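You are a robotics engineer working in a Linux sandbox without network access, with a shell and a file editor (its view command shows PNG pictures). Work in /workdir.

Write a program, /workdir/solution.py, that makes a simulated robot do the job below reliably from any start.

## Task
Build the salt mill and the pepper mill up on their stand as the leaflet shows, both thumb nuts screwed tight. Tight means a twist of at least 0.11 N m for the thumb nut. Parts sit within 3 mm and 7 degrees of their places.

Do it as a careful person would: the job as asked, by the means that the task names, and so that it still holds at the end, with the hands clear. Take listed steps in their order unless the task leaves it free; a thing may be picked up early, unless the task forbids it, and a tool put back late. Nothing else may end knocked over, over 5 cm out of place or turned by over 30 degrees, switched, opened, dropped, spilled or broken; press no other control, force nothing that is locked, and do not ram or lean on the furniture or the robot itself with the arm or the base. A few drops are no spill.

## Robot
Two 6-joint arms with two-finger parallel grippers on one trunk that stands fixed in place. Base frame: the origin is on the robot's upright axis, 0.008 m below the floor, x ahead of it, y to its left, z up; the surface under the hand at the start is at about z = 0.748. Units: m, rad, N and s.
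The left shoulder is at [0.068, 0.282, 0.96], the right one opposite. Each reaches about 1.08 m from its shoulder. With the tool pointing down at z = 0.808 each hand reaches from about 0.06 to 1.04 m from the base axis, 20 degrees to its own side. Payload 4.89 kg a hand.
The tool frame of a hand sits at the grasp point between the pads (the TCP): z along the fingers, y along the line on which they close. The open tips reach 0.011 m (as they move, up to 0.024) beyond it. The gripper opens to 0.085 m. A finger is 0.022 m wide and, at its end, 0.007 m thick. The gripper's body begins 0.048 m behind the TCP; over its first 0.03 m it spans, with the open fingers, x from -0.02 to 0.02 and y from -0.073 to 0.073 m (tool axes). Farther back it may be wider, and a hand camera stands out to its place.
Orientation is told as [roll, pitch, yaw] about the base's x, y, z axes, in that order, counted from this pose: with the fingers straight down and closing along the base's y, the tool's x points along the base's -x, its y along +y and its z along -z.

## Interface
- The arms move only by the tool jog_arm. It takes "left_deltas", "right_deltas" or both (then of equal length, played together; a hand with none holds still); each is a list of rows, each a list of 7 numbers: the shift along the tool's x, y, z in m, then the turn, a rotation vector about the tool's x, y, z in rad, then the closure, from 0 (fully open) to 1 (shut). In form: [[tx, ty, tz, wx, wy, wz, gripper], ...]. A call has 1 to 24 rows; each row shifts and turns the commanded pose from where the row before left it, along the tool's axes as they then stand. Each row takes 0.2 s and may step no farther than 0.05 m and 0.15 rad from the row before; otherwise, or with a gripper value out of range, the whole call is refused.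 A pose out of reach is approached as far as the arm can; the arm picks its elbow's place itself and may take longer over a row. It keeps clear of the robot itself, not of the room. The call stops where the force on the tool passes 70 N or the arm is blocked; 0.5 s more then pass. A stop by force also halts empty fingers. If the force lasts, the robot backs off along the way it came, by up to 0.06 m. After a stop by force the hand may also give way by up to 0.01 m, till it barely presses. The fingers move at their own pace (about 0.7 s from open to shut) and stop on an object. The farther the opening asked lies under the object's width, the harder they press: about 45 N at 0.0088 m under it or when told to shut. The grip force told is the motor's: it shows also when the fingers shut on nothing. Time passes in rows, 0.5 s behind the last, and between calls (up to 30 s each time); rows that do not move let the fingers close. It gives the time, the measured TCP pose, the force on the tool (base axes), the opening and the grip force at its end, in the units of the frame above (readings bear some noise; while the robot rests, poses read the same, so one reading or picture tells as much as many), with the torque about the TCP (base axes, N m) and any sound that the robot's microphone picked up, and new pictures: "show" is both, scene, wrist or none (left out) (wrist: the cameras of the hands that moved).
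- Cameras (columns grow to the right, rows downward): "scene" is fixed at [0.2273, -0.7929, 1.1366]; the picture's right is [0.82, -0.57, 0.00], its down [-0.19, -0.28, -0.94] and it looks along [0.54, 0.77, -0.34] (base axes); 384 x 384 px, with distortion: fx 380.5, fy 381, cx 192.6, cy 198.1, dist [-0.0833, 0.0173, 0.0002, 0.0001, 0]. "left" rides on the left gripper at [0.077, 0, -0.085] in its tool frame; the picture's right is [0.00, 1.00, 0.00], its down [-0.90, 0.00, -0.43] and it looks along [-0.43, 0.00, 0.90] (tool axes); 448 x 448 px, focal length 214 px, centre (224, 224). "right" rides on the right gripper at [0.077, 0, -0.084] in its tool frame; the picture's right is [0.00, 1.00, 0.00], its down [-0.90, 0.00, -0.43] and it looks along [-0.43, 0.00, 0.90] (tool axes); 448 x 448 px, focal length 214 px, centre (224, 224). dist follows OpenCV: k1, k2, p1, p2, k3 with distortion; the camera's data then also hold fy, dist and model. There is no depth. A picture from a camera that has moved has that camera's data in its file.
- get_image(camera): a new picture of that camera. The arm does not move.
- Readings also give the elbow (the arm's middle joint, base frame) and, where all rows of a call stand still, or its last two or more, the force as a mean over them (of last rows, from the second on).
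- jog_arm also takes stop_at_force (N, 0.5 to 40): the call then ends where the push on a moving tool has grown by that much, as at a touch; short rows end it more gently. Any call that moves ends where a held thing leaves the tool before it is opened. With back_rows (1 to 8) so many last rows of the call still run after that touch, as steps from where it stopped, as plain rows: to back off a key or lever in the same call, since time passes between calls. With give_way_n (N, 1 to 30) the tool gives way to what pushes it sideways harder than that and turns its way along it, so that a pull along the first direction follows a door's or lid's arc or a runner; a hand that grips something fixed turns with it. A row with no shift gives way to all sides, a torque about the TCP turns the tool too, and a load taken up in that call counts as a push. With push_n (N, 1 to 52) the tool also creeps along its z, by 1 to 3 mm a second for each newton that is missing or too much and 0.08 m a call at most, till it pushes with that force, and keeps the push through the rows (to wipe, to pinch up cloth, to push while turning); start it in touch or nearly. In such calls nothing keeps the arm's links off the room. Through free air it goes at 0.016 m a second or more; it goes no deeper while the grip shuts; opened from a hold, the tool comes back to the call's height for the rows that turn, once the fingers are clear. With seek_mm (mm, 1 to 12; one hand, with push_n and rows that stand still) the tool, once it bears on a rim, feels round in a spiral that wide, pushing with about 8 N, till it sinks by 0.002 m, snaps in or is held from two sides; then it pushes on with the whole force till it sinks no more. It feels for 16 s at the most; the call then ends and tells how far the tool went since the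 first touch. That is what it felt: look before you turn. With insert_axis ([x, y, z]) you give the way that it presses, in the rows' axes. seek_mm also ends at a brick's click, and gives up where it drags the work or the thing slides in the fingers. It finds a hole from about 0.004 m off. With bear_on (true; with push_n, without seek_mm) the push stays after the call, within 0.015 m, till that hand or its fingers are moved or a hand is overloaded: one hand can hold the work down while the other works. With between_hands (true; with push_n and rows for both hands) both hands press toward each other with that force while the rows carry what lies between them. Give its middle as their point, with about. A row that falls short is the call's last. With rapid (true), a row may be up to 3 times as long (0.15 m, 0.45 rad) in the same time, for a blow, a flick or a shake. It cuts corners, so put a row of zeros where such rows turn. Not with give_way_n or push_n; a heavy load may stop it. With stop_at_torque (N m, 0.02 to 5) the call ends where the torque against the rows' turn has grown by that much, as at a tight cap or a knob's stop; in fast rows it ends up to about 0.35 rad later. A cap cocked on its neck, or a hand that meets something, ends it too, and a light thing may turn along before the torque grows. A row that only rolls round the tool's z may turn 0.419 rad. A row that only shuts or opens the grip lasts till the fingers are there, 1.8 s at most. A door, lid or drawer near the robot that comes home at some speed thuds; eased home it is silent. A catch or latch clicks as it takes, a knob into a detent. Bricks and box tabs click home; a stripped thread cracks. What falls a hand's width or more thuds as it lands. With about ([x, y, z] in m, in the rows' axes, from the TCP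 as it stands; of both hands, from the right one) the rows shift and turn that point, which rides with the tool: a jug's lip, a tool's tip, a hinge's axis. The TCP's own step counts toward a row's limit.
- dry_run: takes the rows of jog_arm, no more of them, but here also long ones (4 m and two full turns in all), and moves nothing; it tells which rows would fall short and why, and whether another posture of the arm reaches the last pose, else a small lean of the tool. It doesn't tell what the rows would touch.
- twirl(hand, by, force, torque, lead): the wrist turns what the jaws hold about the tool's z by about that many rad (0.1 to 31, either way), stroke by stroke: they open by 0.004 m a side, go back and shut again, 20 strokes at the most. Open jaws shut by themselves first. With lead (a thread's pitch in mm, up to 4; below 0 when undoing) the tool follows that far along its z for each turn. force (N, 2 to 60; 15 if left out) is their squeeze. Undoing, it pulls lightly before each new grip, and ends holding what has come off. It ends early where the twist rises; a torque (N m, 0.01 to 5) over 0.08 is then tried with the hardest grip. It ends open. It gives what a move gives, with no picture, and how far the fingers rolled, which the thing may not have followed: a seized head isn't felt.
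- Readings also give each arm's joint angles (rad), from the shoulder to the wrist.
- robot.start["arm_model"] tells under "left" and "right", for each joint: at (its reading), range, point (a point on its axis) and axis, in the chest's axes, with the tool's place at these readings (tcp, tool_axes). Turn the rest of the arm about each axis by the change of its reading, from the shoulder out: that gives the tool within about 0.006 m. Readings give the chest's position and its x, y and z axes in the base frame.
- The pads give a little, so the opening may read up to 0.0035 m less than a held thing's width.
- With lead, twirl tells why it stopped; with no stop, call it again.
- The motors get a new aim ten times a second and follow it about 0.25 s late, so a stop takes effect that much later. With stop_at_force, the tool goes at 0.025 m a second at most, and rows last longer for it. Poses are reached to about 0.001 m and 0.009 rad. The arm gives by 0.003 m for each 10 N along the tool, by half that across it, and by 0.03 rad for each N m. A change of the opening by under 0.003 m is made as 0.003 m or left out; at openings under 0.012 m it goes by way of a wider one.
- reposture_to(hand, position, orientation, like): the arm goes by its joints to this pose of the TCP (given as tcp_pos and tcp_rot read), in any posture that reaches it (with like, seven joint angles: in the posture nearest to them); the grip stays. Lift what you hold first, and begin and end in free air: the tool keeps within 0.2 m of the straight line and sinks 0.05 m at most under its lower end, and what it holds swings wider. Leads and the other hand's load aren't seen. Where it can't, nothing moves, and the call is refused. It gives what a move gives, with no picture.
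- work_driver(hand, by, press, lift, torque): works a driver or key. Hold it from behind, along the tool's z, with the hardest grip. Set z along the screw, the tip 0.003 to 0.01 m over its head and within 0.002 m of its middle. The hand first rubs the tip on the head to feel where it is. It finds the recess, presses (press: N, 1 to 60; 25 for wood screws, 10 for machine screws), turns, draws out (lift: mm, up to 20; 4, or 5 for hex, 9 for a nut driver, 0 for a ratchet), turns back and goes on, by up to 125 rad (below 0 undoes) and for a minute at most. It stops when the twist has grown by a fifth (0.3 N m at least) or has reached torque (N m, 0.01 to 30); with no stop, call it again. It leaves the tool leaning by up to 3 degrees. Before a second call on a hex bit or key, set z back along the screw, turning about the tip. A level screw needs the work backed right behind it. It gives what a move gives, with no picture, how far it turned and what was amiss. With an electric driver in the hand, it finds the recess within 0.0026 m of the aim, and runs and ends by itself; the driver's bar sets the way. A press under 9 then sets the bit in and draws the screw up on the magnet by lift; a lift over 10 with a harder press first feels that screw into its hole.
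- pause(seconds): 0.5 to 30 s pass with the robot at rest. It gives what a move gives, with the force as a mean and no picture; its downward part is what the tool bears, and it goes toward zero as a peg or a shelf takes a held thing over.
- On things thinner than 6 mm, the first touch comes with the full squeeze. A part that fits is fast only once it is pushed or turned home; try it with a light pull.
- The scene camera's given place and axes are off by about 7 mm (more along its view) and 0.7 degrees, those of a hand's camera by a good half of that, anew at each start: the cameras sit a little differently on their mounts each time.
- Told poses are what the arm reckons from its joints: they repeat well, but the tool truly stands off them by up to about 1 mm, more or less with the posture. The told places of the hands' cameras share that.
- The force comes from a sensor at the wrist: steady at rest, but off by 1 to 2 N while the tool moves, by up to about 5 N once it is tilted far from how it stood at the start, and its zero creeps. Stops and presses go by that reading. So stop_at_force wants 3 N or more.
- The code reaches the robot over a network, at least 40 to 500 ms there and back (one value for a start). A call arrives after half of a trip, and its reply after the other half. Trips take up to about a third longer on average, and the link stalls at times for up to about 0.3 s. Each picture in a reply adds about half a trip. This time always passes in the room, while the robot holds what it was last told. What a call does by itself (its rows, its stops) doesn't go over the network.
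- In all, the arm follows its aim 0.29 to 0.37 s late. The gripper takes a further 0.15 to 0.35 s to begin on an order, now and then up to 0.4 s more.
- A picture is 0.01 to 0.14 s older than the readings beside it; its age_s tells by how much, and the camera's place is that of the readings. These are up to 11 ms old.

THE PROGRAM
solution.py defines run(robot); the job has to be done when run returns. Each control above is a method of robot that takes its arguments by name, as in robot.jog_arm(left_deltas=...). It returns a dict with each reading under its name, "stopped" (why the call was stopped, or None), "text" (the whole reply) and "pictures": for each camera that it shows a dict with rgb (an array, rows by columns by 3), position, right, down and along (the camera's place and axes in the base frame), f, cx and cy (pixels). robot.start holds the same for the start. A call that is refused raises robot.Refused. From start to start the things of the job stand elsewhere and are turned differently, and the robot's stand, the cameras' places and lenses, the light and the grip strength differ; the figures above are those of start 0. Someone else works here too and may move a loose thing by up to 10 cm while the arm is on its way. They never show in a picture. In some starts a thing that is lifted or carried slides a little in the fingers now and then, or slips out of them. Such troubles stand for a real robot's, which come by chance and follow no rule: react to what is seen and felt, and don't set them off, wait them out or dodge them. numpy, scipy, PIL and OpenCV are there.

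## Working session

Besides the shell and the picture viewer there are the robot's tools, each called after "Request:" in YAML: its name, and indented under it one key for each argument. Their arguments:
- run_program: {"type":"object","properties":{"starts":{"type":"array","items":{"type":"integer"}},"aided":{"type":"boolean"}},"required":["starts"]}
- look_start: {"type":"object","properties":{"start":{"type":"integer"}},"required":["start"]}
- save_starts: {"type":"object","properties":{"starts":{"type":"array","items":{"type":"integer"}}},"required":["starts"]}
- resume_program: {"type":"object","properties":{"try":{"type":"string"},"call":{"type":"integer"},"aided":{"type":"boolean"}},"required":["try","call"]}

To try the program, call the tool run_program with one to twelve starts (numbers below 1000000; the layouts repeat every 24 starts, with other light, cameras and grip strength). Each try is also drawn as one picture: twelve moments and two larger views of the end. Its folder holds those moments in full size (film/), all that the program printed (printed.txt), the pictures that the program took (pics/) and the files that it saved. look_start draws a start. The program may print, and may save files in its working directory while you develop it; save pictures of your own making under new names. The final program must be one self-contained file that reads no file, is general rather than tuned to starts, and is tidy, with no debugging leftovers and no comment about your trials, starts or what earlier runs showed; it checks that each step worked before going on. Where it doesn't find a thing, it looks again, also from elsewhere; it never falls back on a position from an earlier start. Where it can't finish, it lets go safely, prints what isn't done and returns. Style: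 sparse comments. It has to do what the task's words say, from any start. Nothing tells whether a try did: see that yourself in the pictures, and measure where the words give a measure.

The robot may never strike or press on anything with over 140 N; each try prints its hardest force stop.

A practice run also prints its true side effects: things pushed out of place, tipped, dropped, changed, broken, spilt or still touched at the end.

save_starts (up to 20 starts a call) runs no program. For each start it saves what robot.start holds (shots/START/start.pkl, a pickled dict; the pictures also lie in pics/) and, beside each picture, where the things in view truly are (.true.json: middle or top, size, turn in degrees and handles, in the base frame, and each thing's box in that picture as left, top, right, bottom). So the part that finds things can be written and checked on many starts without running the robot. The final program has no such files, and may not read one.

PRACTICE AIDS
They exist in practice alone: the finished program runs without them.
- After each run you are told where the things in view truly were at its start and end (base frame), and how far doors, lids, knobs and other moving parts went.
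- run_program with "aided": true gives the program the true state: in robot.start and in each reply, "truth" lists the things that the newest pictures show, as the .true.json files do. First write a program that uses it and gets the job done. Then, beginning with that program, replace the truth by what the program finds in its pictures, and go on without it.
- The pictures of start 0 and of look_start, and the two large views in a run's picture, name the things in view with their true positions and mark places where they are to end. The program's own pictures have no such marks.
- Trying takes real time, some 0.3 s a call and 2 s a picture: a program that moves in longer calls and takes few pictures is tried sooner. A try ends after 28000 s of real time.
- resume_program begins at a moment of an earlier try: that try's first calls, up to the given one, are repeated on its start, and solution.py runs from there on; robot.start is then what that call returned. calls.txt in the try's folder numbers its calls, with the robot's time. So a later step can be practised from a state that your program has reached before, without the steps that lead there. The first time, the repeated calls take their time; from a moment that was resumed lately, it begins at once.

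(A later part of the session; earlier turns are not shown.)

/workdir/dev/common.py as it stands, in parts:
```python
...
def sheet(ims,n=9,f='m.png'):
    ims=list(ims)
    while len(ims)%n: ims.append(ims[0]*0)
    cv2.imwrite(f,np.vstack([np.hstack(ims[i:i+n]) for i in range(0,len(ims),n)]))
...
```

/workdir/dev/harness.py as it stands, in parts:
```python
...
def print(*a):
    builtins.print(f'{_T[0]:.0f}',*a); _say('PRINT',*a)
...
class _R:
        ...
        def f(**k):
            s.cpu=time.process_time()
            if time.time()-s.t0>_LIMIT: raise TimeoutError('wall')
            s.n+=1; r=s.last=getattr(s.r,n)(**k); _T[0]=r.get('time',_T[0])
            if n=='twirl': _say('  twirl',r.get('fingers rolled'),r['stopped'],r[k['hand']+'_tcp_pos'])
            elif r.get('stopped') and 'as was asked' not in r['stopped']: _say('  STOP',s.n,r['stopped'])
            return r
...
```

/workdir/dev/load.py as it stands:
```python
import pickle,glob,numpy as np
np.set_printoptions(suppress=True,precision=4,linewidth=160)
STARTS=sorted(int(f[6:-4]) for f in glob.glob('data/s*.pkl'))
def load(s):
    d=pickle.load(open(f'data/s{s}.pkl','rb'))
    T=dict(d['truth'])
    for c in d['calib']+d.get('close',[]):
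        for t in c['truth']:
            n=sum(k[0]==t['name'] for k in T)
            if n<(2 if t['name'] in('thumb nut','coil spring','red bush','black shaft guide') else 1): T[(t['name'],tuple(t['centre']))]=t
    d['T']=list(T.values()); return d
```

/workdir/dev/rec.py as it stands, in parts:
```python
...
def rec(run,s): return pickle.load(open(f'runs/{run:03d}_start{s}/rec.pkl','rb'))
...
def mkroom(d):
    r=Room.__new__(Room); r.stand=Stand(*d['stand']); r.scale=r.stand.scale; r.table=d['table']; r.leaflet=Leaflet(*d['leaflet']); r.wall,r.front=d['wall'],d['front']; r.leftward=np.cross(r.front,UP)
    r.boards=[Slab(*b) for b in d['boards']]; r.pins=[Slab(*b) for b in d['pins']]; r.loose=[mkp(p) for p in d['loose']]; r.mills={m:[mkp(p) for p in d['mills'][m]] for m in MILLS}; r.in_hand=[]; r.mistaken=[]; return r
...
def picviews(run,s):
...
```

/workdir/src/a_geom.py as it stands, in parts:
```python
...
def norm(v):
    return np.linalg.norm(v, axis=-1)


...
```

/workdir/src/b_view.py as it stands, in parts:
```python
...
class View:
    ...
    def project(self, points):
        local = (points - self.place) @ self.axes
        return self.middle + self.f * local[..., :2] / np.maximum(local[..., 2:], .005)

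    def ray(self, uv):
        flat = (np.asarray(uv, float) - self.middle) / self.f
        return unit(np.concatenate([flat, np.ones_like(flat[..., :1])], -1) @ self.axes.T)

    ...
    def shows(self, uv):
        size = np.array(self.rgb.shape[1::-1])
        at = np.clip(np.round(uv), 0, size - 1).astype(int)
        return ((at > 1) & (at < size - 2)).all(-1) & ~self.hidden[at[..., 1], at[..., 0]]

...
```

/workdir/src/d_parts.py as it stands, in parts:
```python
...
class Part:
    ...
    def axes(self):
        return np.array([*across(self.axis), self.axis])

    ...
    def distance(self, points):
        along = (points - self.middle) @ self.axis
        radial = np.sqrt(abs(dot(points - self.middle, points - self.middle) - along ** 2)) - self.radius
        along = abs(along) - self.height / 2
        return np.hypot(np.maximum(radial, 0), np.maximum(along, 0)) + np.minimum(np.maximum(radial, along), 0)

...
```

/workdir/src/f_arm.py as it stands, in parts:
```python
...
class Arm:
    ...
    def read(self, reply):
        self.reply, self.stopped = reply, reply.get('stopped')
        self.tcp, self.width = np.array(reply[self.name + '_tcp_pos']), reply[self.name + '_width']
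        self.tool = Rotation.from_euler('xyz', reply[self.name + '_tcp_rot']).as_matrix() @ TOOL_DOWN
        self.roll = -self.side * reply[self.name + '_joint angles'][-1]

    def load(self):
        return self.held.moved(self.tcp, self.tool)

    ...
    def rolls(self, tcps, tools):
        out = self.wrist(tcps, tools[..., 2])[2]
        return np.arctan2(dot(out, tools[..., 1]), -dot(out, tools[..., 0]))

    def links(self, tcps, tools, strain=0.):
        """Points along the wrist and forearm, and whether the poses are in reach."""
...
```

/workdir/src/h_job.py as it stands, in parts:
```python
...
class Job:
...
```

Request:
run_program:
  starts: [28,30,31,33,36,38,41,44,47,32,34,43]
  aided: true

```text
start 28: the program ran to its end; ended at 1175 s after 475 calls; force stops 0; side effects: none; picture: runs/018_start28/film.png
truly, at the start (base frame, m): slate mill stand middle [0.703, -0.114, 0.76], turned 178.0 degrees; white burr shaft middle [0.819, 0.161, 0.826], turned -114.0 degrees; white burr ring middle [0.653, -0.301, 0.768], turned -101.0 degrees; coil spring middle [0.675, 0.148, 0.769], turned 131.0 degrees; red bush middle [0.717, 0.013, 0.752], turned 78.0 degrees; pale mill body middle [0.887, 0.228, 0.801], turned 172.0 degrees; black shaft guide middle [0.71, 0.358, 0.757], turned 71.0 degrees; pale mill head middle [0.794, -0.26, 0.773], turned 49.0 degrees; grey burr shaft middle [0.734, -0.319, 0.826], turned -101.0 degrees; grey burr ring middle [0.734, 0.214, 0.768], turned 158.0 degrees; coil spring middle [0.627, -0.222, 0.769], turned 148.0 degrees; red bush middle [0.439, -0.285, 0.752], turned 95.0 degrees; dark mill body middle [0.549, -0.356, 0.801], turned 152.0 degrees; black shaft guide middle [0.478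, -0.356, 0.754], turned 11.0 degrees; dark mill head middle [0.822, 0.309, 0.771], turned -96.0 degrees; thumb nut middle [0.539, 0.014, 0.756], turned 91.0 degrees
truly, at the end (base frame, m): slate mill stand middle [0.703, -0.114, 0.76], turned 178.0 degrees; pale mill body middle [0.753, -0.115, 0.812], turned 173.0 degrees; pale mill head middle [0.754, -0.116, 0.872], turned 106.0 degrees; grey burr ring middle [0.654, -0.112, 0.775], turned 144.0 degrees; dark mill body middle [0.654, -0.112, 0.812], turned -178.0 degrees; dark mill head middle [0.653, -0.112, 0.872], turned -130.0 degrees; thumb nut middle [0.754, -0.116, 0.898], turned 13.0 degrees; thumb nut middle [0.653, -0.112, 0.898], turned 138.0 degrees; right mill board middle [0.656, -0.314, 0.757], turned -101.0 degrees
1175 Both mills are built and their nuts are tight.

start 30: the program ran to its end; ended at 1177 s after 452 calls; force stops 0; side effects: none; picture: runs/018_start30/film.png
truly, at the start (base frame, m): slate mill stand middle [0.657, -0.017, 0.761], turned -87.0 degrees; white burr shaft middle [0.732, 0.226, 0.835], turned -87.0 degrees; white burr ring middle [0.647, -0.271, 0.77], turned -164.0 degrees; coil spring middle [0.569, 0.064, 0.758], turned 54.0 degrees; red bush middle [0.504, 0.027, 0.752], turned 33.0 degrees; pale mill body middle [0.468, 0.239, 0.794], turned 64.0 degrees; black shaft guide middle [0.8, 0.245, 0.754], turned 136.0 degrees; pale mill head middle [0.826, -0.337, 0.772], turned 20.0 degrees; grey burr shaft middle [0.755, -0.252, 0.835], turned -87.0 degrees; grey burr ring middle [0.693, 0.283, 0.77], turned 178.0 degrees; coil spring middle [0.711, -0.151, 0.771], turned 90.0 degrees; red bush middle [0.482, -0.286,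 0.752], turned -47.0 degrees; dark mill body middle [0.553, -0.302, 0.807], turned 85.0 degrees; black shaft guide middle [0.527, -0.226, 0.762], turned -73.0 degrees; dark mill head middle [0.669, 0.399, 0.765], turned -112.0 degrees; thumb nut middle [0.724, 0.121, 0.769], turned -62.0 degrees
truly, at the end (base frame, m): slate mill stand middle [0.657, -0.017, 0.761], turned -87.0 degrees; pale mill body middle [0.654, 0.039, 0.819], turned 49.0 degrees; pale mill head middle [0.654, 0.039, 0.886], turned 61.0 degrees; dark mill body middle [0.66, -0.073, 0.819], turned 102.0 degrees; dark mill head middle [0.66, -0.073, 0.886], turned -156.0 degrees; thumb nut middle [0.654, 0.039, 0.915], turned -108.0 degrees; thumb nut middle [0.66, -0.073, 0.915], turned -5.0 degrees
592 pepper guide: the guide is not where it was seen
1176 Both mills are built and their nuts are tight.

start 31: the program ran to its end; ended at 1412 s after 496 calls; force stops 0; side effects: none; picture: runs/018_start31/film.png
truly, at the start (base frame, m): slate mill stand middle [0.771, -0.005, 0.761], turned -77.0 degrees; white burr shaft middle [0.812, 0.24, 0.833], turned -78.0 degrees; white burr ring middle [0.819, -0.31, 0.77], turned 112.0 degrees; coil spring middle [0.886, 0.113, 0.759], turned 148.0 degrees; red bush middle [0.637, -0.087, 0.753], turned 123.0 degrees; pale mill body middle [0.653, 0.015, 0.793], turned 148.0 degrees; black shaft guide middle [0.866, 0.317, 0.755], turned 140.0 degrees; pale mill head middle [0.906, -0.39, 0.772], turned -57.0 degrees; grey burr shaft middle [0.889, -0.231, 0.833], turned -63.0 degrees; grey burr ring middle [0.742, 0.281, 0.77], turned 25.0 degrees; coil spring middle [0.839, -0.143, 0.771], turned 67.0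 degrees; red bush middle [0.86, 0.013, 0.753], turned -97.0 degrees; dark mill body middle [0.929, -0.31, 0.806], turned -63.0 degrees; black shaft guide middle [0.797, -0.187, 0.768], turned -119.0 degrees; dark mill head middle [0.609, 0.34, 0.775], turned 72.0 degrees; thumb nut middle [0.712, 0.387, 0.757], turned -162.0 degrees
truly, at the end (base frame, m): slate mill stand middle [0.771, -0.005, 0.761], turned -77.0 degrees; white burr ring middle [0.759, 0.048, 0.777], turned -36.0 degrees; pale mill body middle [0.759, 0.048, 0.817], turned 149.0 degrees; pale mill head middle [0.759, 0.047, 0.881], turned -15.0 degrees; grey burr ring middle [0.784, -0.058, 0.777], turned 10.0 degrees; dark mill body middle [0.784, -0.058, 0.817], turned -48.0 degrees; dark mill head middle [0.784, -0.057, 0.881], turned 91.0 degrees; thumb nut middle [0.784, -0.058, 0.909], turned 116.0 degrees; thumb nut middle [0.759, 0.047, 0.909], turned -36.0 degrees
1412 Both mills are built and their nuts are tight.

start 33: the program ran to its end; ended at 1394 s after 595 calls; force stops 0; side effects: none; picture: runs/018_start33/film.png
truly, at the start (base frame, m): slate mill stand middle [0.767, 0.01, 0.751], turned 167.0 degrees; white burr shaft middle [0.856, 0.265, 0.816], turned -85.0 degrees; white burr ring middle [0.866, -0.191, 0.759], turned -51.0 degrees; coil spring middle [0.725, 0.381, 0.748], turned 124.0 degrees; red bush middle [0.782, 0.444, 0.743], turned -125.0 degrees; pale mill body middle [0.783, 0.36, 0.791], turned 41.0 degrees; black shaft guide middle [0.666, 0.325, 0.756], turned 7.0 degrees; pale mill head middle [0.689, -0.247, 0.754], turned 143.0 degrees; grey burr shaft middle [0.938, -0.182, 0.816], turned -77.0 degrees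; grey burr ring middle [0.776, 0.255, 0.759], turned -85.0 degrees; coil spring middle [0.841, -0.276, 0.76], turned -1.0 degrees; red bush middle [0.722, -0.18, 0.743], turned 50.0 degrees; dark mill body middle [1.024, -0.3, 0.78], turned -169.0 degrees; black shaft guide middle [0.9, -0.322, 0.751], turned -38.0 degrees; dark mill head middle [0.687, 0.14, 0.761], turned 167.0 degrees; thumb nut middle [0.87, 0.354, 0.758], turned -59.0 degrees
truly, at the end (base frame, m): slate mill stand middle [0.767, 0.01, 0.751], turned 167.0 degrees; pale mill body middle [0.814, -0.001, 0.802], turned 101.0 degrees; pale mill head middle [0.815, -0.001, 0.86], turned 159.0 degrees; dark mill body middle [0.717, 0.021, 0.802], turned -142.0 degrees; dark mill head middle [0.718, 0.021, 0.86], turned 150.0 degrees; thumb nut middle [0.718, 0.021, 0.886], turned 49.0 degrees; thumb nut middle [0.815, -0.002, 0.886], turned -169.0 degrees
827 pepper head: the head slipped out of the fingers
1032 salt nut: the nut has slid in the fingers
1394 Both mills are built and their nuts are tight.

start 36: the program ran to its end; ended at 1384 s after 514 calls; force stops 0; side effects: none; picture: runs/018_start36/film.png
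truly, at the start (base frame, m): slate mill stand middle [0.714, -0.064, 0.758], turned 164.0 degrees; white burr shaft middle [0.85, 0.154, 0.829], turned -94.0 degrees; white burr ring middle [0.698, -0.314, 0.766], turned -87.0 degrees; coil spring middle [0.843, -0.169, 0.755], turned 92.0 degrees; red bush middle [0.811, 0.372, 0.749], turned -35.0 degrees; pale mill body middle [0.831, 0.091, 0.802], turned -154.0 degrees; black shaft guide middle [0.68, 0.341, 0.751], turned -51.0 degrees; pale mill head middle [0.804, -0.467, 0.762], turned -137.0 degrees; grey burr shaft middle [0.786, -0.311, 0.829], turned -87.0 degrees; grey burr ring middle [0.805, 0.218, 0.766], turned 107.0 degrees; coil spring middle [0.725, -0.25, 0.767], turned 26.0 degrees; red bush middle [0.818, -0.237, 0.762], turned -40.0 degrees; dark mill body middle [0.756, -0.39, 0.802], turned -174.0 degrees; black shaft guide middle [0.664, -0.199, 0.759], turned 20.0 degrees; dark mill head middle [0.66, 0.125, 0.774], turned -26.0 degrees; thumb nut middle [0.917, 0.257, 0.753], turned 149.0 degrees
truly, at the end (base frame, m): slate mill stand middle [0.714, -0.064, 0.758], turned 164.0 degrees; pale mill body middle [0.767, -0.079, 0.813], turned -135.0 degrees; pale mill head middle [0.766, -0.079, 0.877], turned -106.0 degrees; grey burr shaft middle [0.662, -0.049, 0.836], turned -114.0 degrees; dark mill body middle [0.663, -0.048, 0.813], turned -144.0 degrees; dark mill head middle [0.662, -0.048, 0.877], turned -40.0 degrees; thumb nut middle [0.766, -0.079, 0.905], turned -17.0 degrees; thumb nut middle [0.662, -0.049, 0.905], turned -151.0 degrees
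300 salt spring: the salt mill is out of reach
374 pepper spring: the pepper mill is out of reach
1384 Both mills are built and their nuts are tight.

start 38: the program ran to its end; ended at 1184 s after 456 calls; force stops 0; side effects: none; picture: runs/018_start38/film.png
truly, at the start (base frame, m): slate mill stand middle [0.653, -0.004, 0.756], turned 73.0 degrees; white burr shaft middle [0.79, 0.232, 0.822], turned -96.0 degrees; white burr ring middle [0.656, -0.237, 0.765], turned 83.0 degrees; coil spring middle [0.618, 0.151, 0.766], turned -162.0 degrees; red bush middle [0.772, -0.024, 0.749], turned -8.0 degrees; pale mill body middle [0.895, 0.299, 0.786], turned 101.0 degrees; black shaft guide middle [0.709, 0.392, 0.751], turned -172.0 degrees; pale mill head middle [0.641, -0.416, 0.767], turned 37.0 degrees; grey burr shaft middle [0.75, -0.276, 0.822], turned -90.0 degrees; grey burr ring middle [0.708, 0.238, 0.765], turned -96.0 degrees; coil spring middle [0.846, -0.361, 0.754], turned 74.0 degrees; red bush middle [0.79, -0.085, 0.749], turned 26.0 degrees; dark mill body middle [0.729, -0.376, 0.797], turned -126.0 degrees; black shaft guide middle [0.547, -0.222, 0.757], turned -178.0 degrees; dark mill head middle [0.817, 0.077, 0.76], turned 7.0 degrees; thumb nut middle [0.835, 0.145, 0.752], turned -144.0 degrees
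truly, at the end (base frame, m): slate mill stand middle [0.653, -0.004, 0.756], turned 73.0 degrees; white burr ring middle [0.639, -0.052, 0.771], turned 98.0 degrees; pale mill body middle [0.639, -0.051, 0.808], turned 72.0 degrees; pale mill head middle [0.638, -0.052, 0.868], turned 81.0 degrees; dark mill body middle [0.667, 0.044, 0.808], turned -96.0 degrees; dark mill head middle [0.667, 0.044, 0.868], turned 7.0 degrees; thumb nut middle [0.638, -0.052, 0.893], turned 95.0 degrees; thumb nut middle [0.667, 0.044, 0.893], turned 27.0 degrees
378 pepper bush: the bush is not where it was seen
1184 Both mills are built and their nuts are tight.

start 41: the program ran to its end; ended at 1352 s after 660 calls; force stops 0; side effects: none; picture: runs/018_start41/film.png
truly, at the start (base frame, m): slate mill stand middle [0.674, -0.078, 0.763], turned 153.0 degrees; white burr shaft middle [0.727, 0.142, 0.829], turned -90.0 degrees; white burr ring middle [0.61, -0.332, 0.771], turned 121.0 degrees; coil spring middle [0.793, 0.113, 0.76], turned -64.0 degrees; red bush middle [0.54, 0.302, 0.755], turned -91.0 degrees; pale mill body middle [0.743, 0.322, 0.773], turned -4.0 degrees; black shaft guide middle [0.572, 0.228, 0.769], turned 82.0 degrees; pale mill head middle [0.58, -0.228, 0.778], turned -132.0 degrees; grey burr shaft middle [0.721, -0.331, 0.829], turned -92.0 degrees; grey burr ring middle [0.664, 0.107, 0.771], turned -60.0 degrees; coil spring middle [0.676, -0.474, 0.76], turned 37.0 degrees; red bush middle [0.766, -0.484, 0.755], turned -80.0 degrees; dark mill body middle [0.696, -0.26, 0.804], turned -77.0 degrees; black shaft guide middle [0.526, -0.378, 0.769], turned -172.0 degrees; dark mill head middle [0.509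, 0.204, 0.767], turned -178.0 degrees; thumb nut middle [0.508, -0.075, 0.759], turned -83.0 degrees
truly, at the end (base frame, m): slate mill stand middle [0.674, -0.078, 0.763], turned 153.0 degrees; white burr ring middle [0.718, -0.101, 0.778], turned -104.0 degrees; pale mill body middle [0.743, 0.322, 0.773], turned -4.0 degrees; black shaft guide middle [0.572, 0.228, 0.769], turned 82.0 degrees; pale mill head middle [0.58, -0.228, 0.778], turned -132.0 degrees; grey burr shaft middle [0.629, -0.054, 0.836], turned -27.0 degrees; grey burr ring middle [0.63, -0.054, 0.778], turned -122.0 degrees; coil spring middle [0.629, -0.054, 0.798], turned 73.0 degrees; red bush middle [0.629, -0.054, 0.814], turned -36.0 degrees; dark mill body middle [0.696, -0.26, 0.804], turned -77.0 degrees; black shaft guide middle [0.526, -0.378, 0.769], turned -172.0 degrees; dark mill head middle [0.509, 0.204, 0.767], turned -178.0 degrees; thumb nut middle [0.508, -0.075, 0.759], turned -83.0 degrees; right mill board middle [0.643, -0.338, 0.76], turned -92.0 degrees
236 pepper ring: the ring is not where it was seen
496 salt body: the fingers met something on their way to the body
548 salt body: the fingers met something on their way to the body
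598 salt body: the fingers met something on their way to the body
647 salt body: the fingers met something on their way to the body
683 salt body: what looked like a body cannot be picked up
805 salt body: a body was not found
1015 salt body: the fingers met something on their way to the body
1065 salt body: the fingers met something on their way to the body
1116 salt body: the fingers met something on their way to the body
1165 salt body: the fingers met something on their way to the body
1200 salt body: what looked like a body cannot be picked up
1346 salt body: a body was not found
1346 Trouble: the body of the salt mill could not be fitted
1352 Not done: salt body, pepper body, salt guide, pepper guide, salt head, pepper head, salt nut, pepper nut

start 44: the program ran to its end; ended at 1327 s after 504 calls; force stops 0; side effects: none; picture: runs/018_start44/film.png
truly, at the start (base frame, m): slate mill stand middle [0.636, -0.057, 0.761], turned -80.0 degrees; white burr shaft middle [0.699, 0.199, 0.833], turned -90.0 degrees; white burr ring middle [0.658, -0.286, 0.77], turned -92.0 degrees; coil spring middle [0.76, -0.079, 0.759], turned -109.0 degrees; red bush middle [0.507, -0.029, 0.753], turned 71.0 degrees; pale mill body middle [0.544, 0.185, 0.806], turned 70.0 degrees; black shaft guide middle [0.478, 0.311, 0.762], turned 142.0 degrees; pale mill head middle [0.484, -0.386, 0.766], turned -57.0 degrees; grey burr shaft middle [0.76, -0.293, 0.833], turned -86.0 degrees; grey burr ring middle [0.628, 0.229, 0.77], turned 97.0 degrees; coil spring middle [0.712, -0.233, 0.771], turned -164.0 degrees; red bush middle [0.627, -0.227, 0.766], turned -25.0 degrees; dark mill body middle [0.593, -0.367, 0.806], turned 178.0 degrees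; black shaft guide middle [0.479, -0.301, 0.755], turned 167.0 degrees; dark mill head middle [0.46, 0.235, 0.771], turned 143.0 degrees; thumb nut middle [0.774, 0.328, 0.757], turned -162.0 degrees
truly, at the end (base frame, m): slate mill stand middle [0.636, -0.057, 0.761], turned -80.0 degrees; white burr ring middle [0.627, -0.004, 0.778], turned -60.0 degrees; pale mill body middle [0.627, -0.003, 0.817], turned 63.0 degrees; pale mill head middle [0.627, -0.003, 0.882], turned -10.0 degrees; grey burr ring middle [0.646, -0.111, 0.778], turned 78.0 degrees; dark mill body middle [0.646, -0.111, 0.817], turned -120.0 degrees; dark mill head middle [0.645, -0.111, 0.882], turned 122.0 degrees; thumb nut middle [0.645, -0.111, 0.91], turned 38.0 degrees; thumb nut middle [0.626, -0.003, 0.91], turned -8.0 degrees; left mill board middle [0.615, 0.209, 0.758], turned -90.0 degrees
400 pepper bush: the bush slipped out of the fingers
1327 Both mills are built and their nuts are tight.

start 47: the program ran to its end; ended at 1074 s after 451 calls; force stops 0; side effects: none; picture: runs/018_start47/film.png
truly, at the start (base frame, m): slate mill stand middle [0.793, 0.057, 0.744], turned 98.0 degrees; white burr shaft middle [0.764, 0.316, 0.81], turned -70.0 degrees; white burr ring middle [0.842, -0.189, 0.752], turned -73.0 degrees; coil spring middle [0.736, 0.233, 0.753], turned -47.0 degrees; red bush middle [0.674, 0.053, 0.736], turned -62.0 degrees; pale mill body middle [0.776, 0.383, 0.785], turned -126.0 degrees; black shaft guide middle [0.654, 0.192, 0.75], turned -68.0 degrees; pale mill head middle [0.876, -0.29, 0.759], turned 73.0 degrees; grey burr shaft middle [0.921, -0.167, 0.81], turned -73.0 degrees; grey burr ring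 middle [0.693, 0.341, 0.752], turned -106.0 degrees; coil spring middle [0.662, 0.013, 0.741], turned 164.0 degrees; red bush middle [0.728, -0.08, 0.736], turned -56.0 degrees; dark mill body middle [1.028, -0.302, 0.754], turned -127.0 degrees; black shaft guide middle [0.758, -0.215, 0.75], turned 136.0 degrees; dark mill head middle [0.563, 0.386, 0.755], turned 154.0 degrees; thumb nut middle [0.864, 0.385, 0.74], turned 178.0 degrees
truly, at the end (base frame, m): slate mill stand middle [0.793, 0.057, 0.744], turned 98.0 degrees; pale mill body middle [0.801, 0.007, 0.795], turned -156.0 degrees; pale mill head middle [0.801, 0.007, 0.855], turned 89.0 degrees; dark mill body middle [0.786, 0.107, 0.795], turned 31.0 degrees; dark mill head middle [0.787, 0.106, 0.855], turned 162.0 degrees; thumb nut middle [0.787, 0.106, 0.88], turned -24.0 degrees; thumb nut middle [0.8, 0.007, 0.88], turned -144.0 degrees
1074 Both mills are built and their nuts are tight.

start 32: the program ran to its end; ended at 1335 s after 503 calls; force stops 0; side effects: none; picture: runs/018_start32/film.png
truly, at the start (base frame, m): slate mill stand middle [0.688, -0.033, 0.764], turned -87.0 degrees; white burr shaft middle [0.733, 0.211, 0.837], turned -84.0 degrees; white burr ring middle [0.724, -0.288, 0.773], turned -83.0 degrees; coil spring middle [0.769, 0.091, 0.762], turned 149.0 degrees; red bush middle [0.591, 0.15, 0.769], turned -138.0 degrees; pale mill body middle [0.742, 0.43, 0.775], turned -168.0 degrees; black shaft guide middle [0.471, 0.271, 0.758], turned 63.0 degrees; pale mill head middle [0.618, -0.239, 0.781], turned -65.0 degrees; grey burr shaft middle [0.804, -0.278, 0.837], turned -83.0 degrees; grey burr ring middle [0.649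, 0.155, 0.773], turned -94.0 degrees; coil spring middle [0.516, -0.042, 0.762], turned -163.0 degrees; red bush middle [0.481, -0.002, 0.756], turned 167.0 degrees; dark mill body middle [0.883, -0.355, 0.797], turned -13.0 degrees; black shaft guide middle [0.619, -0.354, 0.771], turned 156.0 degrees; dark mill head middle [0.564, 0.294, 0.781], turned -17.0 degrees; thumb nut middle [0.808, 0.129, 0.762], turned -76.0 degrees
truly, at the end (base frame, m): slate mill stand middle [0.688, -0.033, 0.764], turned -87.0 degrees; white burr ring middle [0.685, 0.022, 0.781], turned -69.0 degrees; pale mill body middle [0.686, 0.022, 0.821], turned 90.0 degrees; pale mill head middle [0.685, 0.022, 0.887], turned 32.0 degrees; grey burr ring middle [0.691, -0.088, 0.781], turned -61.0 degrees; dark mill body middle [0.691, -0.087, 0.821], turned 62.0 degrees; dark mill head middle [0.69, -0.088, 0.887], turned -48.0 degrees; thumb nut middle [0.69, -0.089, 0.915], turned 70.0 degrees; thumb nut middle [0.685, 0.022, 0.915], turned -89.0 degrees
492 salt body: the body slipped out of the fingers
1056 pepper nut: the nut slipped out of the fingers
1113 pepper nut: the nut slipped out of the fingers
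1335 Both mills are built and their nuts are tight.

start 34: the program ran to its end; ended at 1464 s after 580 calls; force stops 0; side effects: none; picture: runs/018_start34/film.png
truly, at the start (base frame, m): slate mill stand middle [0.689, -0.034, 0.751], turned -76.0 degrees; white burr shaft middle [0.78, 0.205, 0.824], turned -97.0 degrees; white burr ring middle [0.617, -0.275, 0.76], turned -97.0 degrees; coil spring middle [0.812, 0.011, 0.748], turned 158.0 degrees; red bush middle [0.637, 0.344, 0.755], turned -63.0 degrees; pale mill body middle [0.698, 0.436, 0.762], turned -97.0 degrees; black shaft guide middle [0.879, 0.295, 0.744], turned -134.0 degrees; pale mill head middle [0.572, -0.361, 0.768], turned 51.0 degrees; grey burr shaft middle [0.706, -0.288, 0.824], turned -97.0 degrees; grey burr ring middle [0.647, 0.249, 0.76], turned -87.0 degrees; coil spring middle [0.78, -0.204, 0.748], turned -42.0 degrees; red bush middle [0.569, 0.023, 0.742], turned 99.0 degrees; dark mill body middle [0.501, -0.243, 0.796], turned 153.0 degrees; black shaft guide middle [0.505, -0.024, 0.744], turned 0.0 degrees; dark mill head middle [0.559, 0.348, 0.762], turned 74.0 degrees; thumb nut middle [0.8, 0.05, 0.749], turned -81.0 degrees
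truly, at the end (base frame, m): slate mill stand middle [0.689, -0.034, 0.751], turned -76.0 degrees; pale mill body middle [0.676, 0.018, 0.808], turned 46.0 degrees; pale mill head middle [0.676, 0.019, 0.873], turned 82.0 degrees; dark mill body middle [0.703, -0.088, 0.808], turned 168.0 degrees; dark mill head middle [0.703, -0.088, 0.873], turned 57.0 degrees; thumb nut middle [0.703, -0.088, 0.902], turned 129.0 degrees; thumb nut middle [0.676, 0.019, 0.902], turned 156.0 degrees; right mill board middle [0.62, -0.289, 0.748], turned -97.0 degrees
204 salt ring: the ring slipped out of the fingers
787 pepper head: the head slipped out of the fingers
1177 pepper nut: the fingers closed to 20 mm, which is not the width of the nut
1464 Both mills are built and their nuts are tight.

start 43: the program ran to its end; ended at 1454 s after 548 calls; force stops 0; side effects: none; picture: runs/018_start43/film.png
truly, at the start (base frame, m): slate mill stand middle [0.768, -0.06, 0.752], turned -94.0 degrees; white burr shaft middle [0.856, 0.185, 0.825], turned -99.0 degrees; white burr ring middle [0.709, -0.277, 0.761], turned 6.0 degrees; coil spring middle [0.672, 0.217, 0.762], turned 174.0 degrees; red bush middle [0.667, 0.104, 0.756], turned 74.0 degrees; pale mill body middle [0.869, 0.305, 0.797], turned -102.0 degrees; black shaft guide middle [0.802, 0.108, 0.758], turned -138.0 degrees; pale mill head middle [0.728, -0.469, 0.756], turned 109.0 degrees; grey burr shaft middle [0.834, -0.305, 0.825], turned -94.0 degrees; grey burr ring middle [0.769, 0.221, 0.761], turned 97.0 degrees; coil spring middle [0.897, -0.237, 0.743], turned 87.0 degrees; red bush middle [0.802, -0.458, 0.746], turned 174.0 degrees; dark mill body middle [0.803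, -0.248, 0.797], turned 85.0 degrees; black shaft guide middle [0.601, -0.355, 0.748], turned 68.0 degrees; dark mill head middle [0.651, 0.003, 0.756], turned -80.0 degrees; thumb nut middle [0.768, 0.279, 0.76], turned 67.0 degrees
truly, at the end (base frame, m): slate mill stand middle [0.768, -0.06, 0.752], turned -94.0 degrees; pale mill body middle [0.772, -0.005, 0.809], turned -130.0 degrees; pale mill head middle [0.773, -0.005, 0.875], turned 140.0 degrees; dark mill body middle [0.764, -0.115, 0.809], turned 105.0 degrees; dark mill head middle [0.764, -0.115, 0.875], turned -92.0 degrees; thumb nut middle [0.764, -0.115, 0.903], turned -109.0 degrees; thumb nut middle [0.772, -0.005, 0.903], turned 4.0 degrees
1454 Both mills are built and their nuts are tight.
```

```bash
cd /workdir && mkdir -p bak && cp -r src bak/src018 && head -10 runs/018_start41/log.txt | cut -c1-160 | grep -E "body|survey"; awk '/FIT body/{f=1} f' runs/018_start41/log.txt | cut -c1-150 | head -32; echo; grep -B8 -A3 "closed to 20" runs/018_start34/log.txt | cut -c1-150; grep -B5 -A3 "has slid" runs/018_start33/log.txt | cut -c1-150
```

```text
81   cand body 23 [((696, -260), 1.06), ((743, 321), 0.87), ((504, 196), 0.32), ((727, 83), 0.31), ((658, 82), 0.29)]
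81 survey [674.2 -78.  769.8] 152.7 1.024 2 16 [152.5  -5.7 -20.7] 0.22
465 FIT body salt call 248
472   examine 2 body[744.2 321.6 773. ] tilt90 r0.71 b0.32 | pale  err[ 1.2 -0.4  0. ] tilt91
479   examine 3 body[744.3 321.7 773. ] tilt90 r0.80 b0.35 | pale  err[ 1.3 -0.3  0. ] tilt91
479   pick left lean 0.95 tilt 0.62 merit 0.05 held [25.4  0.  28.6]
495   STOP 260 stopped in row 4 (left hand): the arm was blocked (forearm on something outside); the commanded pose is now the measured one
495     touch 32.5 
496 PRINT salt body: the fingers met something on their way to the body
508   examine 2 body[742.9 322.3 773. ] tilt90 r0.86 b0.42 | pale  err[-0.1  0.3  0. ] tilt91
514   examine 3 body[742.7 322.1 773. ] tilt90 r0.85 b0.56 | pale  err[-0.3  0.1  0. ] tilt91
518   examine 4 body[742.8 322.1 773. ] tilt90 r0.85 b0.47 | pale  err[-0.2  0.1  0. ] tilt91
518 FIT body salt call 270
523   examine 2 body[742.9 321.7 773. ] tilt90 r0.87 b0.43 | pale  err[-0.1 -0.3  0. ] tilt91
527   examine 3 body[742.9 321.8 773. ] tilt90 r0.87 b0.52 | pale  err[-0.1 -0.2  0. ] tilt91
531   examine 4 body[742.9 322.  773. ] tilt90 r0.85 b0.43 | pale  err[-0.1 -0.   0. ] tilt91
531   pick left lean 0.95 tilt 0.62 merit 0.15 held [24.4 -0.  27.9]
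547   STOP 284 stopped in row 4 (left hand): the arm was blocked (forearm on something outside); the commanded pose is now the measured one
547     touch 18.3 
548 PRINT salt body: the fingers met something on their way to the body
560   examine 2 body[743.1 322.3 773. ] tilt90 r0.85 b0.43 | pale  err[0.1 0.3 0. ] tilt91
566   examine 3 body[742.9 321.8 773. ] tilt90 r0.86 b0.61 | pale  err[-0.1 -0.2  0. ] tilt91
570   examine 4 body[742.9 322.  773. ] tilt90 r0.85 b0.51 | pale  err[-0.1 -0.   0. ] tilt91
570 FIT body salt call 294
576   examine 2 body[742.8 321.9 773. ] tilt90 r0.87 b0.43 | pale  err[-0.2 -0.1  0. ] tilt91
579   examine 3 body[742.8 322.  773. ] tilt90 r0.86 b0.51 | pale  err[-0.2  0.   0. ] tilt91
583   examine 4 body[742.9 322.1 773. ] tilt90 r0.84 b0.43 | pale  err[-0.1  0.1  0. ] tilt91
583   pick left lean 0.95 tilt 0.62 merit 0.15 held [24.4  0.  27.9]
597   STOP 305 stopped in row 4 (left hand): the arm was blocked (forearm on something outside); the commanded pose is now the measured one
597     touch 24.2 
598 PRINT salt body: the fingers met something on their way to the body
610   examine 2 body[742.9 322.3 773. ] tilt90 r0.83 b0.40 | pale  err[-0.1  0.3  0. ] tilt91
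616   examine 3 body[742.7 321.9 773. ] tilt90 r0.84 b0.55 | pale  err[-0.3 -0.1  0. ] tilt91
620   examine 4 body[742.7 321.9 773. ] tilt90 r0.83 b0.41 | pale  err[-0.3 -0.1  0. ] tilt91

1140 FIT nut pepper call 519
1146   examine 2 nut[534.1 -34.2 745.9] tilt180 r0.76 b0.42 | thumb err[ 1.1  0.8 -2.1] tilt88
1146   examine 2 spring[537.6 -33.4 742.2] tilt90 r0.64 b0.48 | coil  err[-138.4  -53.4  -47.8] tilt0
1149   examine 3 nut[534.5 -34.5 745.9] tilt180 r0.67 b0.43 | thumb err[ 1.5  0.5 -2.1] tilt88
1149   examine 3 spring[538.9 -41.6 742.2] tilt90 r0.55 b0.52 | coil  err[-137.1  -61.6  -47.8] tilt0
1155   examine 4 nut[534.7 -34.7 745.9] tilt180 r0.65 b0.42 | thumb err[ 1.7  0.3 -2.1] tilt88
1155   examine 4 spring[537.9 -33.2 742.2] tilt90 r0.41 b0.29 | coil  err[-138.1  -53.2  -47.8] tilt0
1155   pick left lean 2.2 tilt 0.94 merit 0.07 held [-4.9  0.  21.5]
1177 PRINT pepper nut: the fingers closed to 20 mm, which is not the width of the nut
1177 FIT nut pepper call 533
1185   examine 2 nut[530.7 -35.5 745.9] tilt180 r0.68 b0.52 | thumb err[ 0.7 -1.5 -2.1] tilt88
1185   examine 2 spring[528.7 -37.1 747.9] tilt0 r0.53 b0.58 | coil  err[-147.3  -57.1  -42.1] tilt0
1008   examine 3 nut[ 777.4 -278.1  757.9] tilt0 r0.89 b0.61 | thumb err[ 0.4  0.9 -0.1] tilt0
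1008   examine 3 spring[ 777.8 -283.5  754.5] tilt90 r0.54 b0.59 | coil  err[  59.8 -305.5  -30.5] tilt0
1008   pick right lean 0 tilt 0.0 merit 0.92 held [ 0.   0.  18.9]
1029   gripped w -0.1
1032   hold nut[814.   -1.1 926.6] tilt0 r0.89 b0.61 | thumb err[ 0.  -0.1  0.6] tilt0 slide5.0 st0.85
1032 PRINT salt nut: the nut has slid in the fingers
1032   put_down
1040     touch 4.6 [-151.3   28.8 -138.5]
1043 FIT nut salt call 547
```

```bash
cd /workdir && export OMP_NUM_THREADS=1 && sed -n '258,262p' runs/018_start41/calls.txt | cut -c1-400; ls runs/018_start41/film; grep -h "blocked" runs/01[5-8]*/log.txt | cut -c1-120 | sed 's/^[0-9]* *STOP [0-9]* stopped in row [0-9]*//' | sort | uniq -c; cat > dev/x4.py <<'E'
exec(open('dev/rec.py').read())
R=rec(18,41); f=[r for r in R if r[0]=='fit' and r[1]=='body'][1]; room=mkroom(f[4])
class Rb: start=pickle.load(open(glob.glob('shots/*/start.pkl')[0],'rb'))
V=picviews(18,41); job=Job(Rb); a=job.arms[0]
for v in V:
    if v.hand_name=='left' and norm(v.tcp-[.743,.322,.82])<.08 and abs(v.tool[2,2]+np.cos(.62))<.03:
        print(v.tcp,v.tool[:,2],a.rolls(v.tcp,v.tool)); L=a.links(v.tcp[None],v.tool[None])[0][0]; print(np.round(L,3).tolist(),room.distance(L)); break
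print(room.wall,room.front,room.leaflet.top,room.table)
E
python3 dev/x4.py
```

```text
258 491.6 s jog_arm
259 491.8 s get_image
260 495.3 s jog_arm
261 496.5 s jog_arm
262 502.5 s jog_arm
00_0s.png
01_37s.png
02_79s.png
03_145s.png
04_207s.png
05_293s.png
06_455s.png
07_640s.png
08_841s.png
09_986s.png
10_1157s.png
11_1352s.png
      3  (left hand): the arm was blocked (forearm on something outside); the commanded pose is 
      4  (left hand): the arm was blocked (forearm on something outside); the commanded pose is n
      1  (left hand): the arm was blocked; the commanded pose is now the measured one
[0.75 0.36 0.84] [-0.02 -0.58 -0.81] -1.1560477630855264
[[0.751, 0.522, 1.073], [0.639, 0.463, 1.068], [0.637, 0.533, 1.064], [0.617, 0.597, 1.064], [0.571, 0.583, 1.098], [0.526, 0.568, 1.132], [0.465, 0.549, 1.178]] [0.14 0.2  0.13 0.06 0.08 0.09 0.11]
[ 1.05 -0.09  0.75] [-1.    0.02  0.  ] [ 0.83 -0.08  0.75] 0.7491594332049634
```

View /workdir/runs/018_start41/film.png

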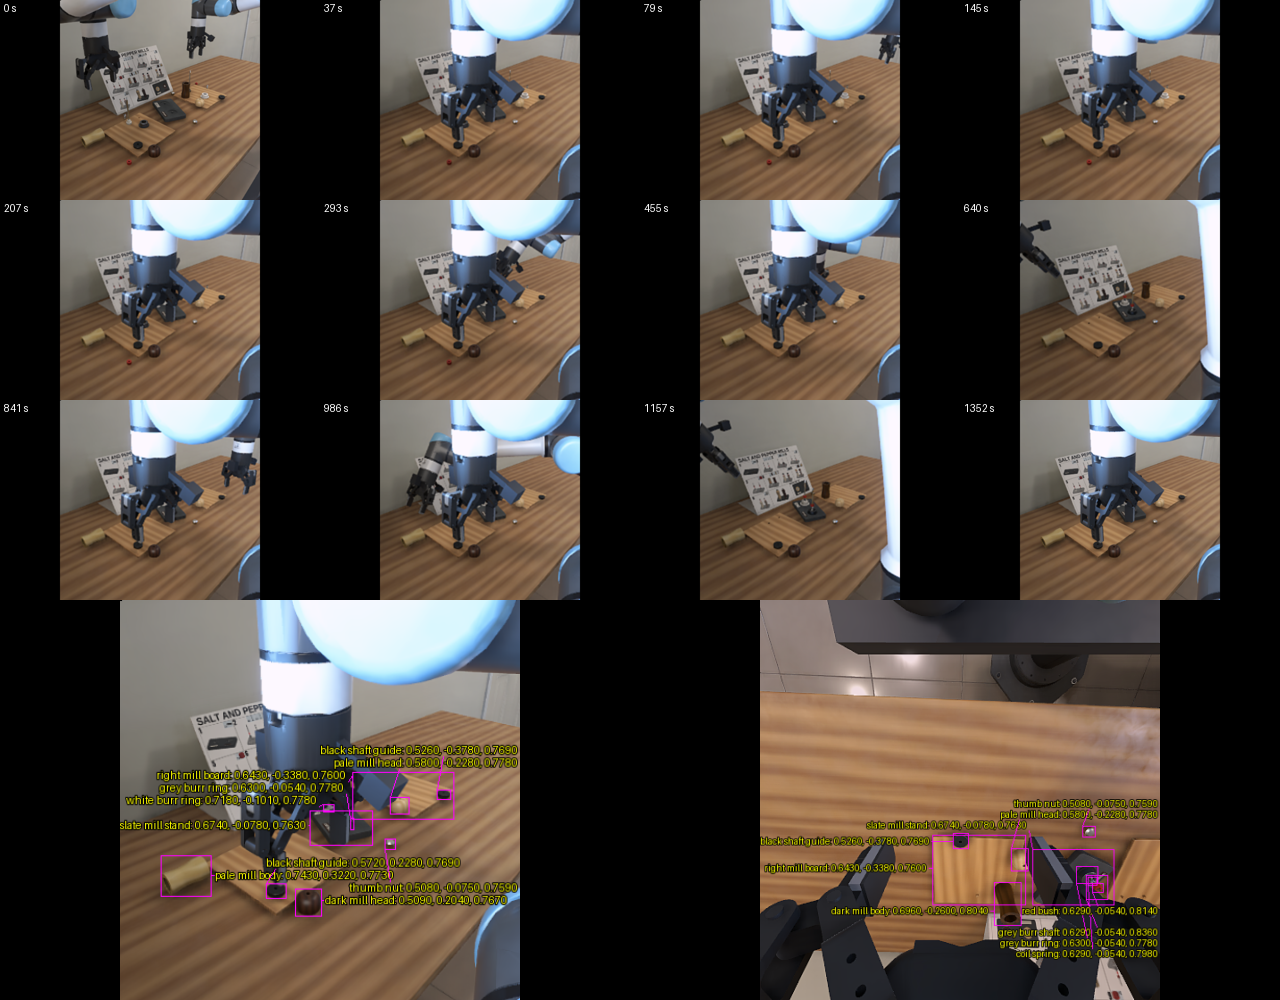

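```bash
cd /workdir && export OMP_NUM_THREADS=1 && python3 - <<'E'
exec(open('dev/rec.py').read())
import json
for f in sorted(glob.glob('shots/*/start.pkl'),key=lambda f:int(f.split('/')[1])):
    d=pickle.load(open(f,'rb')); print(f.split('/')[1],np.round(d['pictures']['scene']['position'],2),end='; ')
print(glob.glob('runs/018_start41/pics/000*'))
V=[v for v in picviews(18,41) if v.hand_name=='left']
sc=lambda v:v.axes[1,2]+v.place[1]
S=sorted(V,key=lambda v:-sc(v)); U=[]
for v in S:
    if all(norm(v.place-u.place)+norm(v.axes[:,2]-u.axes[:,2])>.25 for u in U): U.append(v)
for v in U[:3]: print(v.place,v.axes[:,2])
cv2.imwrite('m.png',np.hstack([cv2.resize(v.rgb[::-1,::-1,::-1],(380,380)) for v in U[:3]]))
E
```

```text
0 [ 0.23 -0.79  1.14]; 1 [0.07 0.74 1.23]; 2 [-0.28 -0.89  1.26]; 3 [ 0.6  -1.18  1.34]; 4 [ 0.04 -1.09  1.34]; 5 [ 0.12 -0.84  1.13]; 6 [ 0.23 -0.86  1.06]; 7 [ 0.2  -1.11  1.26]; 8 [ 0.18 -1.07  1.44]; 9 [ 0.75 -0.87  1.06]; 10 [ 0.13 -0.72  1.13]; 11 [-0.03 -0.61  1.17]; 12 [ 0.47 -0.89  1.29]; 13 [ 0.54 -0.68  1.26]; 14 [ 0.29 -0.85  1.07]; 15 [ 0.36 -0.75  1.28]; 16 [-0.1  -0.96  1.44]; 17 [0.05 0.64 1.19]; 18 [ 0.34 -1.17  1.37]; 19 [-0.22 -0.89  1.26]; 20 [-0.    0.61  1.19]; 21 [ 0.46 -0.62  1.25]; 22 [ 0.22 -0.76  1.23]; 23 [ 0.51 -1.23  1.16]; ['runs/018_start41/pics/000_scene.png', 'runs/018_start41/pics/000_left.json', 'runs/018_start41/pics/000_left.png', 'runs/018_start41/pics/000_scene.json', 'runs/018_start41/pics/000_right.png', 'runs/018_start41/pics/000_right.json']
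[0.89 0.28 0.97] [-0.    0.81 -0.58]
[0.29 0.3  0.97] [ 0.41  0.7  -0.58]
[0.55 0.36 1.01] [ 0.16  0.62 -0.77]
```

View /workdir/m.png

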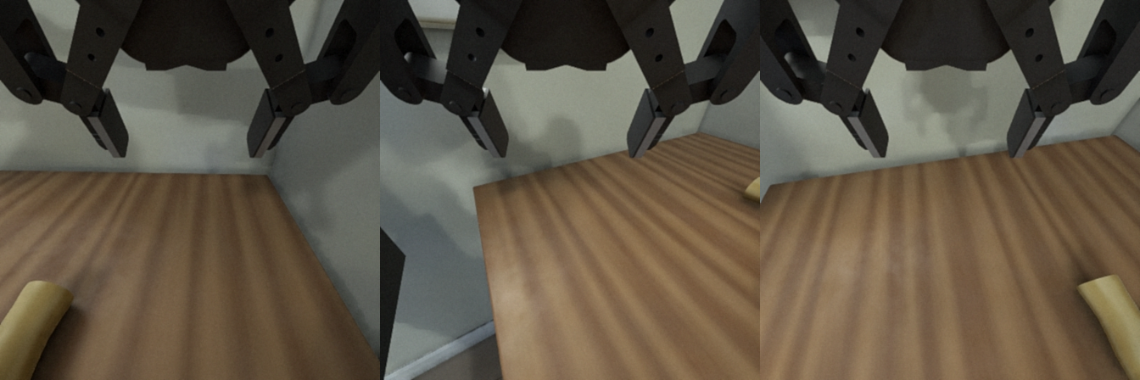

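```bash
cd /workdir && export OMP_NUM_THREADS=1 && sed -n '/def setup/,/def crop/p' dev/common.py | cut -c1-220; python3 - <<'E'
exec(open('dev/rec.py').read())
V=[v for v in picviews(18,41) if v.hand_name=='left']
sc=lambda v:v.axes[1,2]+v.place[1]
S=sorted(V,key=lambda v:-sc(v)); U=[]
for v in S:
    if all(norm(v.place-u.place)+norm(v.axes[:,2]-u.axes[:,2])>.25 for u in U): U.append(v)
def hit(v,x,y,ax,val):
    r=v.ray([447-x*448/380,447-y*448/380]); return v.place+r*(val-v.place[ax])/r[ax]
print(hit(U[0],20,171,2,.749),hit(U[0],267,175,2,.749),hit(U[1],94,187,2,.749))
for y in(.65,.7,.75): print(hit(U[1],66,30,1,y),hit(U[1],10,26,1,y))
P=np.array([.45,.68,1.0])
W=[v for v in V if v.shows(v.project(P+np.array([[0,0,0],[-.1,0,0],[.1,0,0],[.2,0,0],[.3,0,0]]))).sum()>=2]
print(len(W)); U=[]
for v in W:
    if all(norm(v.place-u.place)+norm(v.axes[:,2]-u.axes[:,2])>.2 for u in U): U.append(v)
ims=[cv2.resize(v.rgb[::-1,::-1,::-1],(300,300)) for v in U[:2]]
for s in (3,23,9,18):
    ims.append(cv2.resize(pickle.load(open(f'shots/{s}/start.pkl','rb'))['pictures']['scene']['rgb'][:,:,::-1],(300,300)))
sheet(ims,3)
E
```

```text
def setup(s):
    d=load(s); M={h:Mount() for h in HANDS}
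    for h in HANDS: M[h].shift,M[h].twist,M[h].grey=CAL[s][0][h]
    mk=lambda c:View(c,M[c['hand']],*c['tcp'],c['width'])
    return d,mk,Stand(*CAL[s][1])
def crop(v,p,r,parts=(),size=200,text=''):
[0.48 0.67 0.75] [1.07 0.64 0.75] [0.28 0.67 0.75]
[0.31 0.65 1.  ] [0.25 0.65 1.  ]
[0.31 0.7  1.  ] [0.25 0.7  1.  ]
[0.32 0.75 1.01] [0.24 0.75 1.01]
0
```

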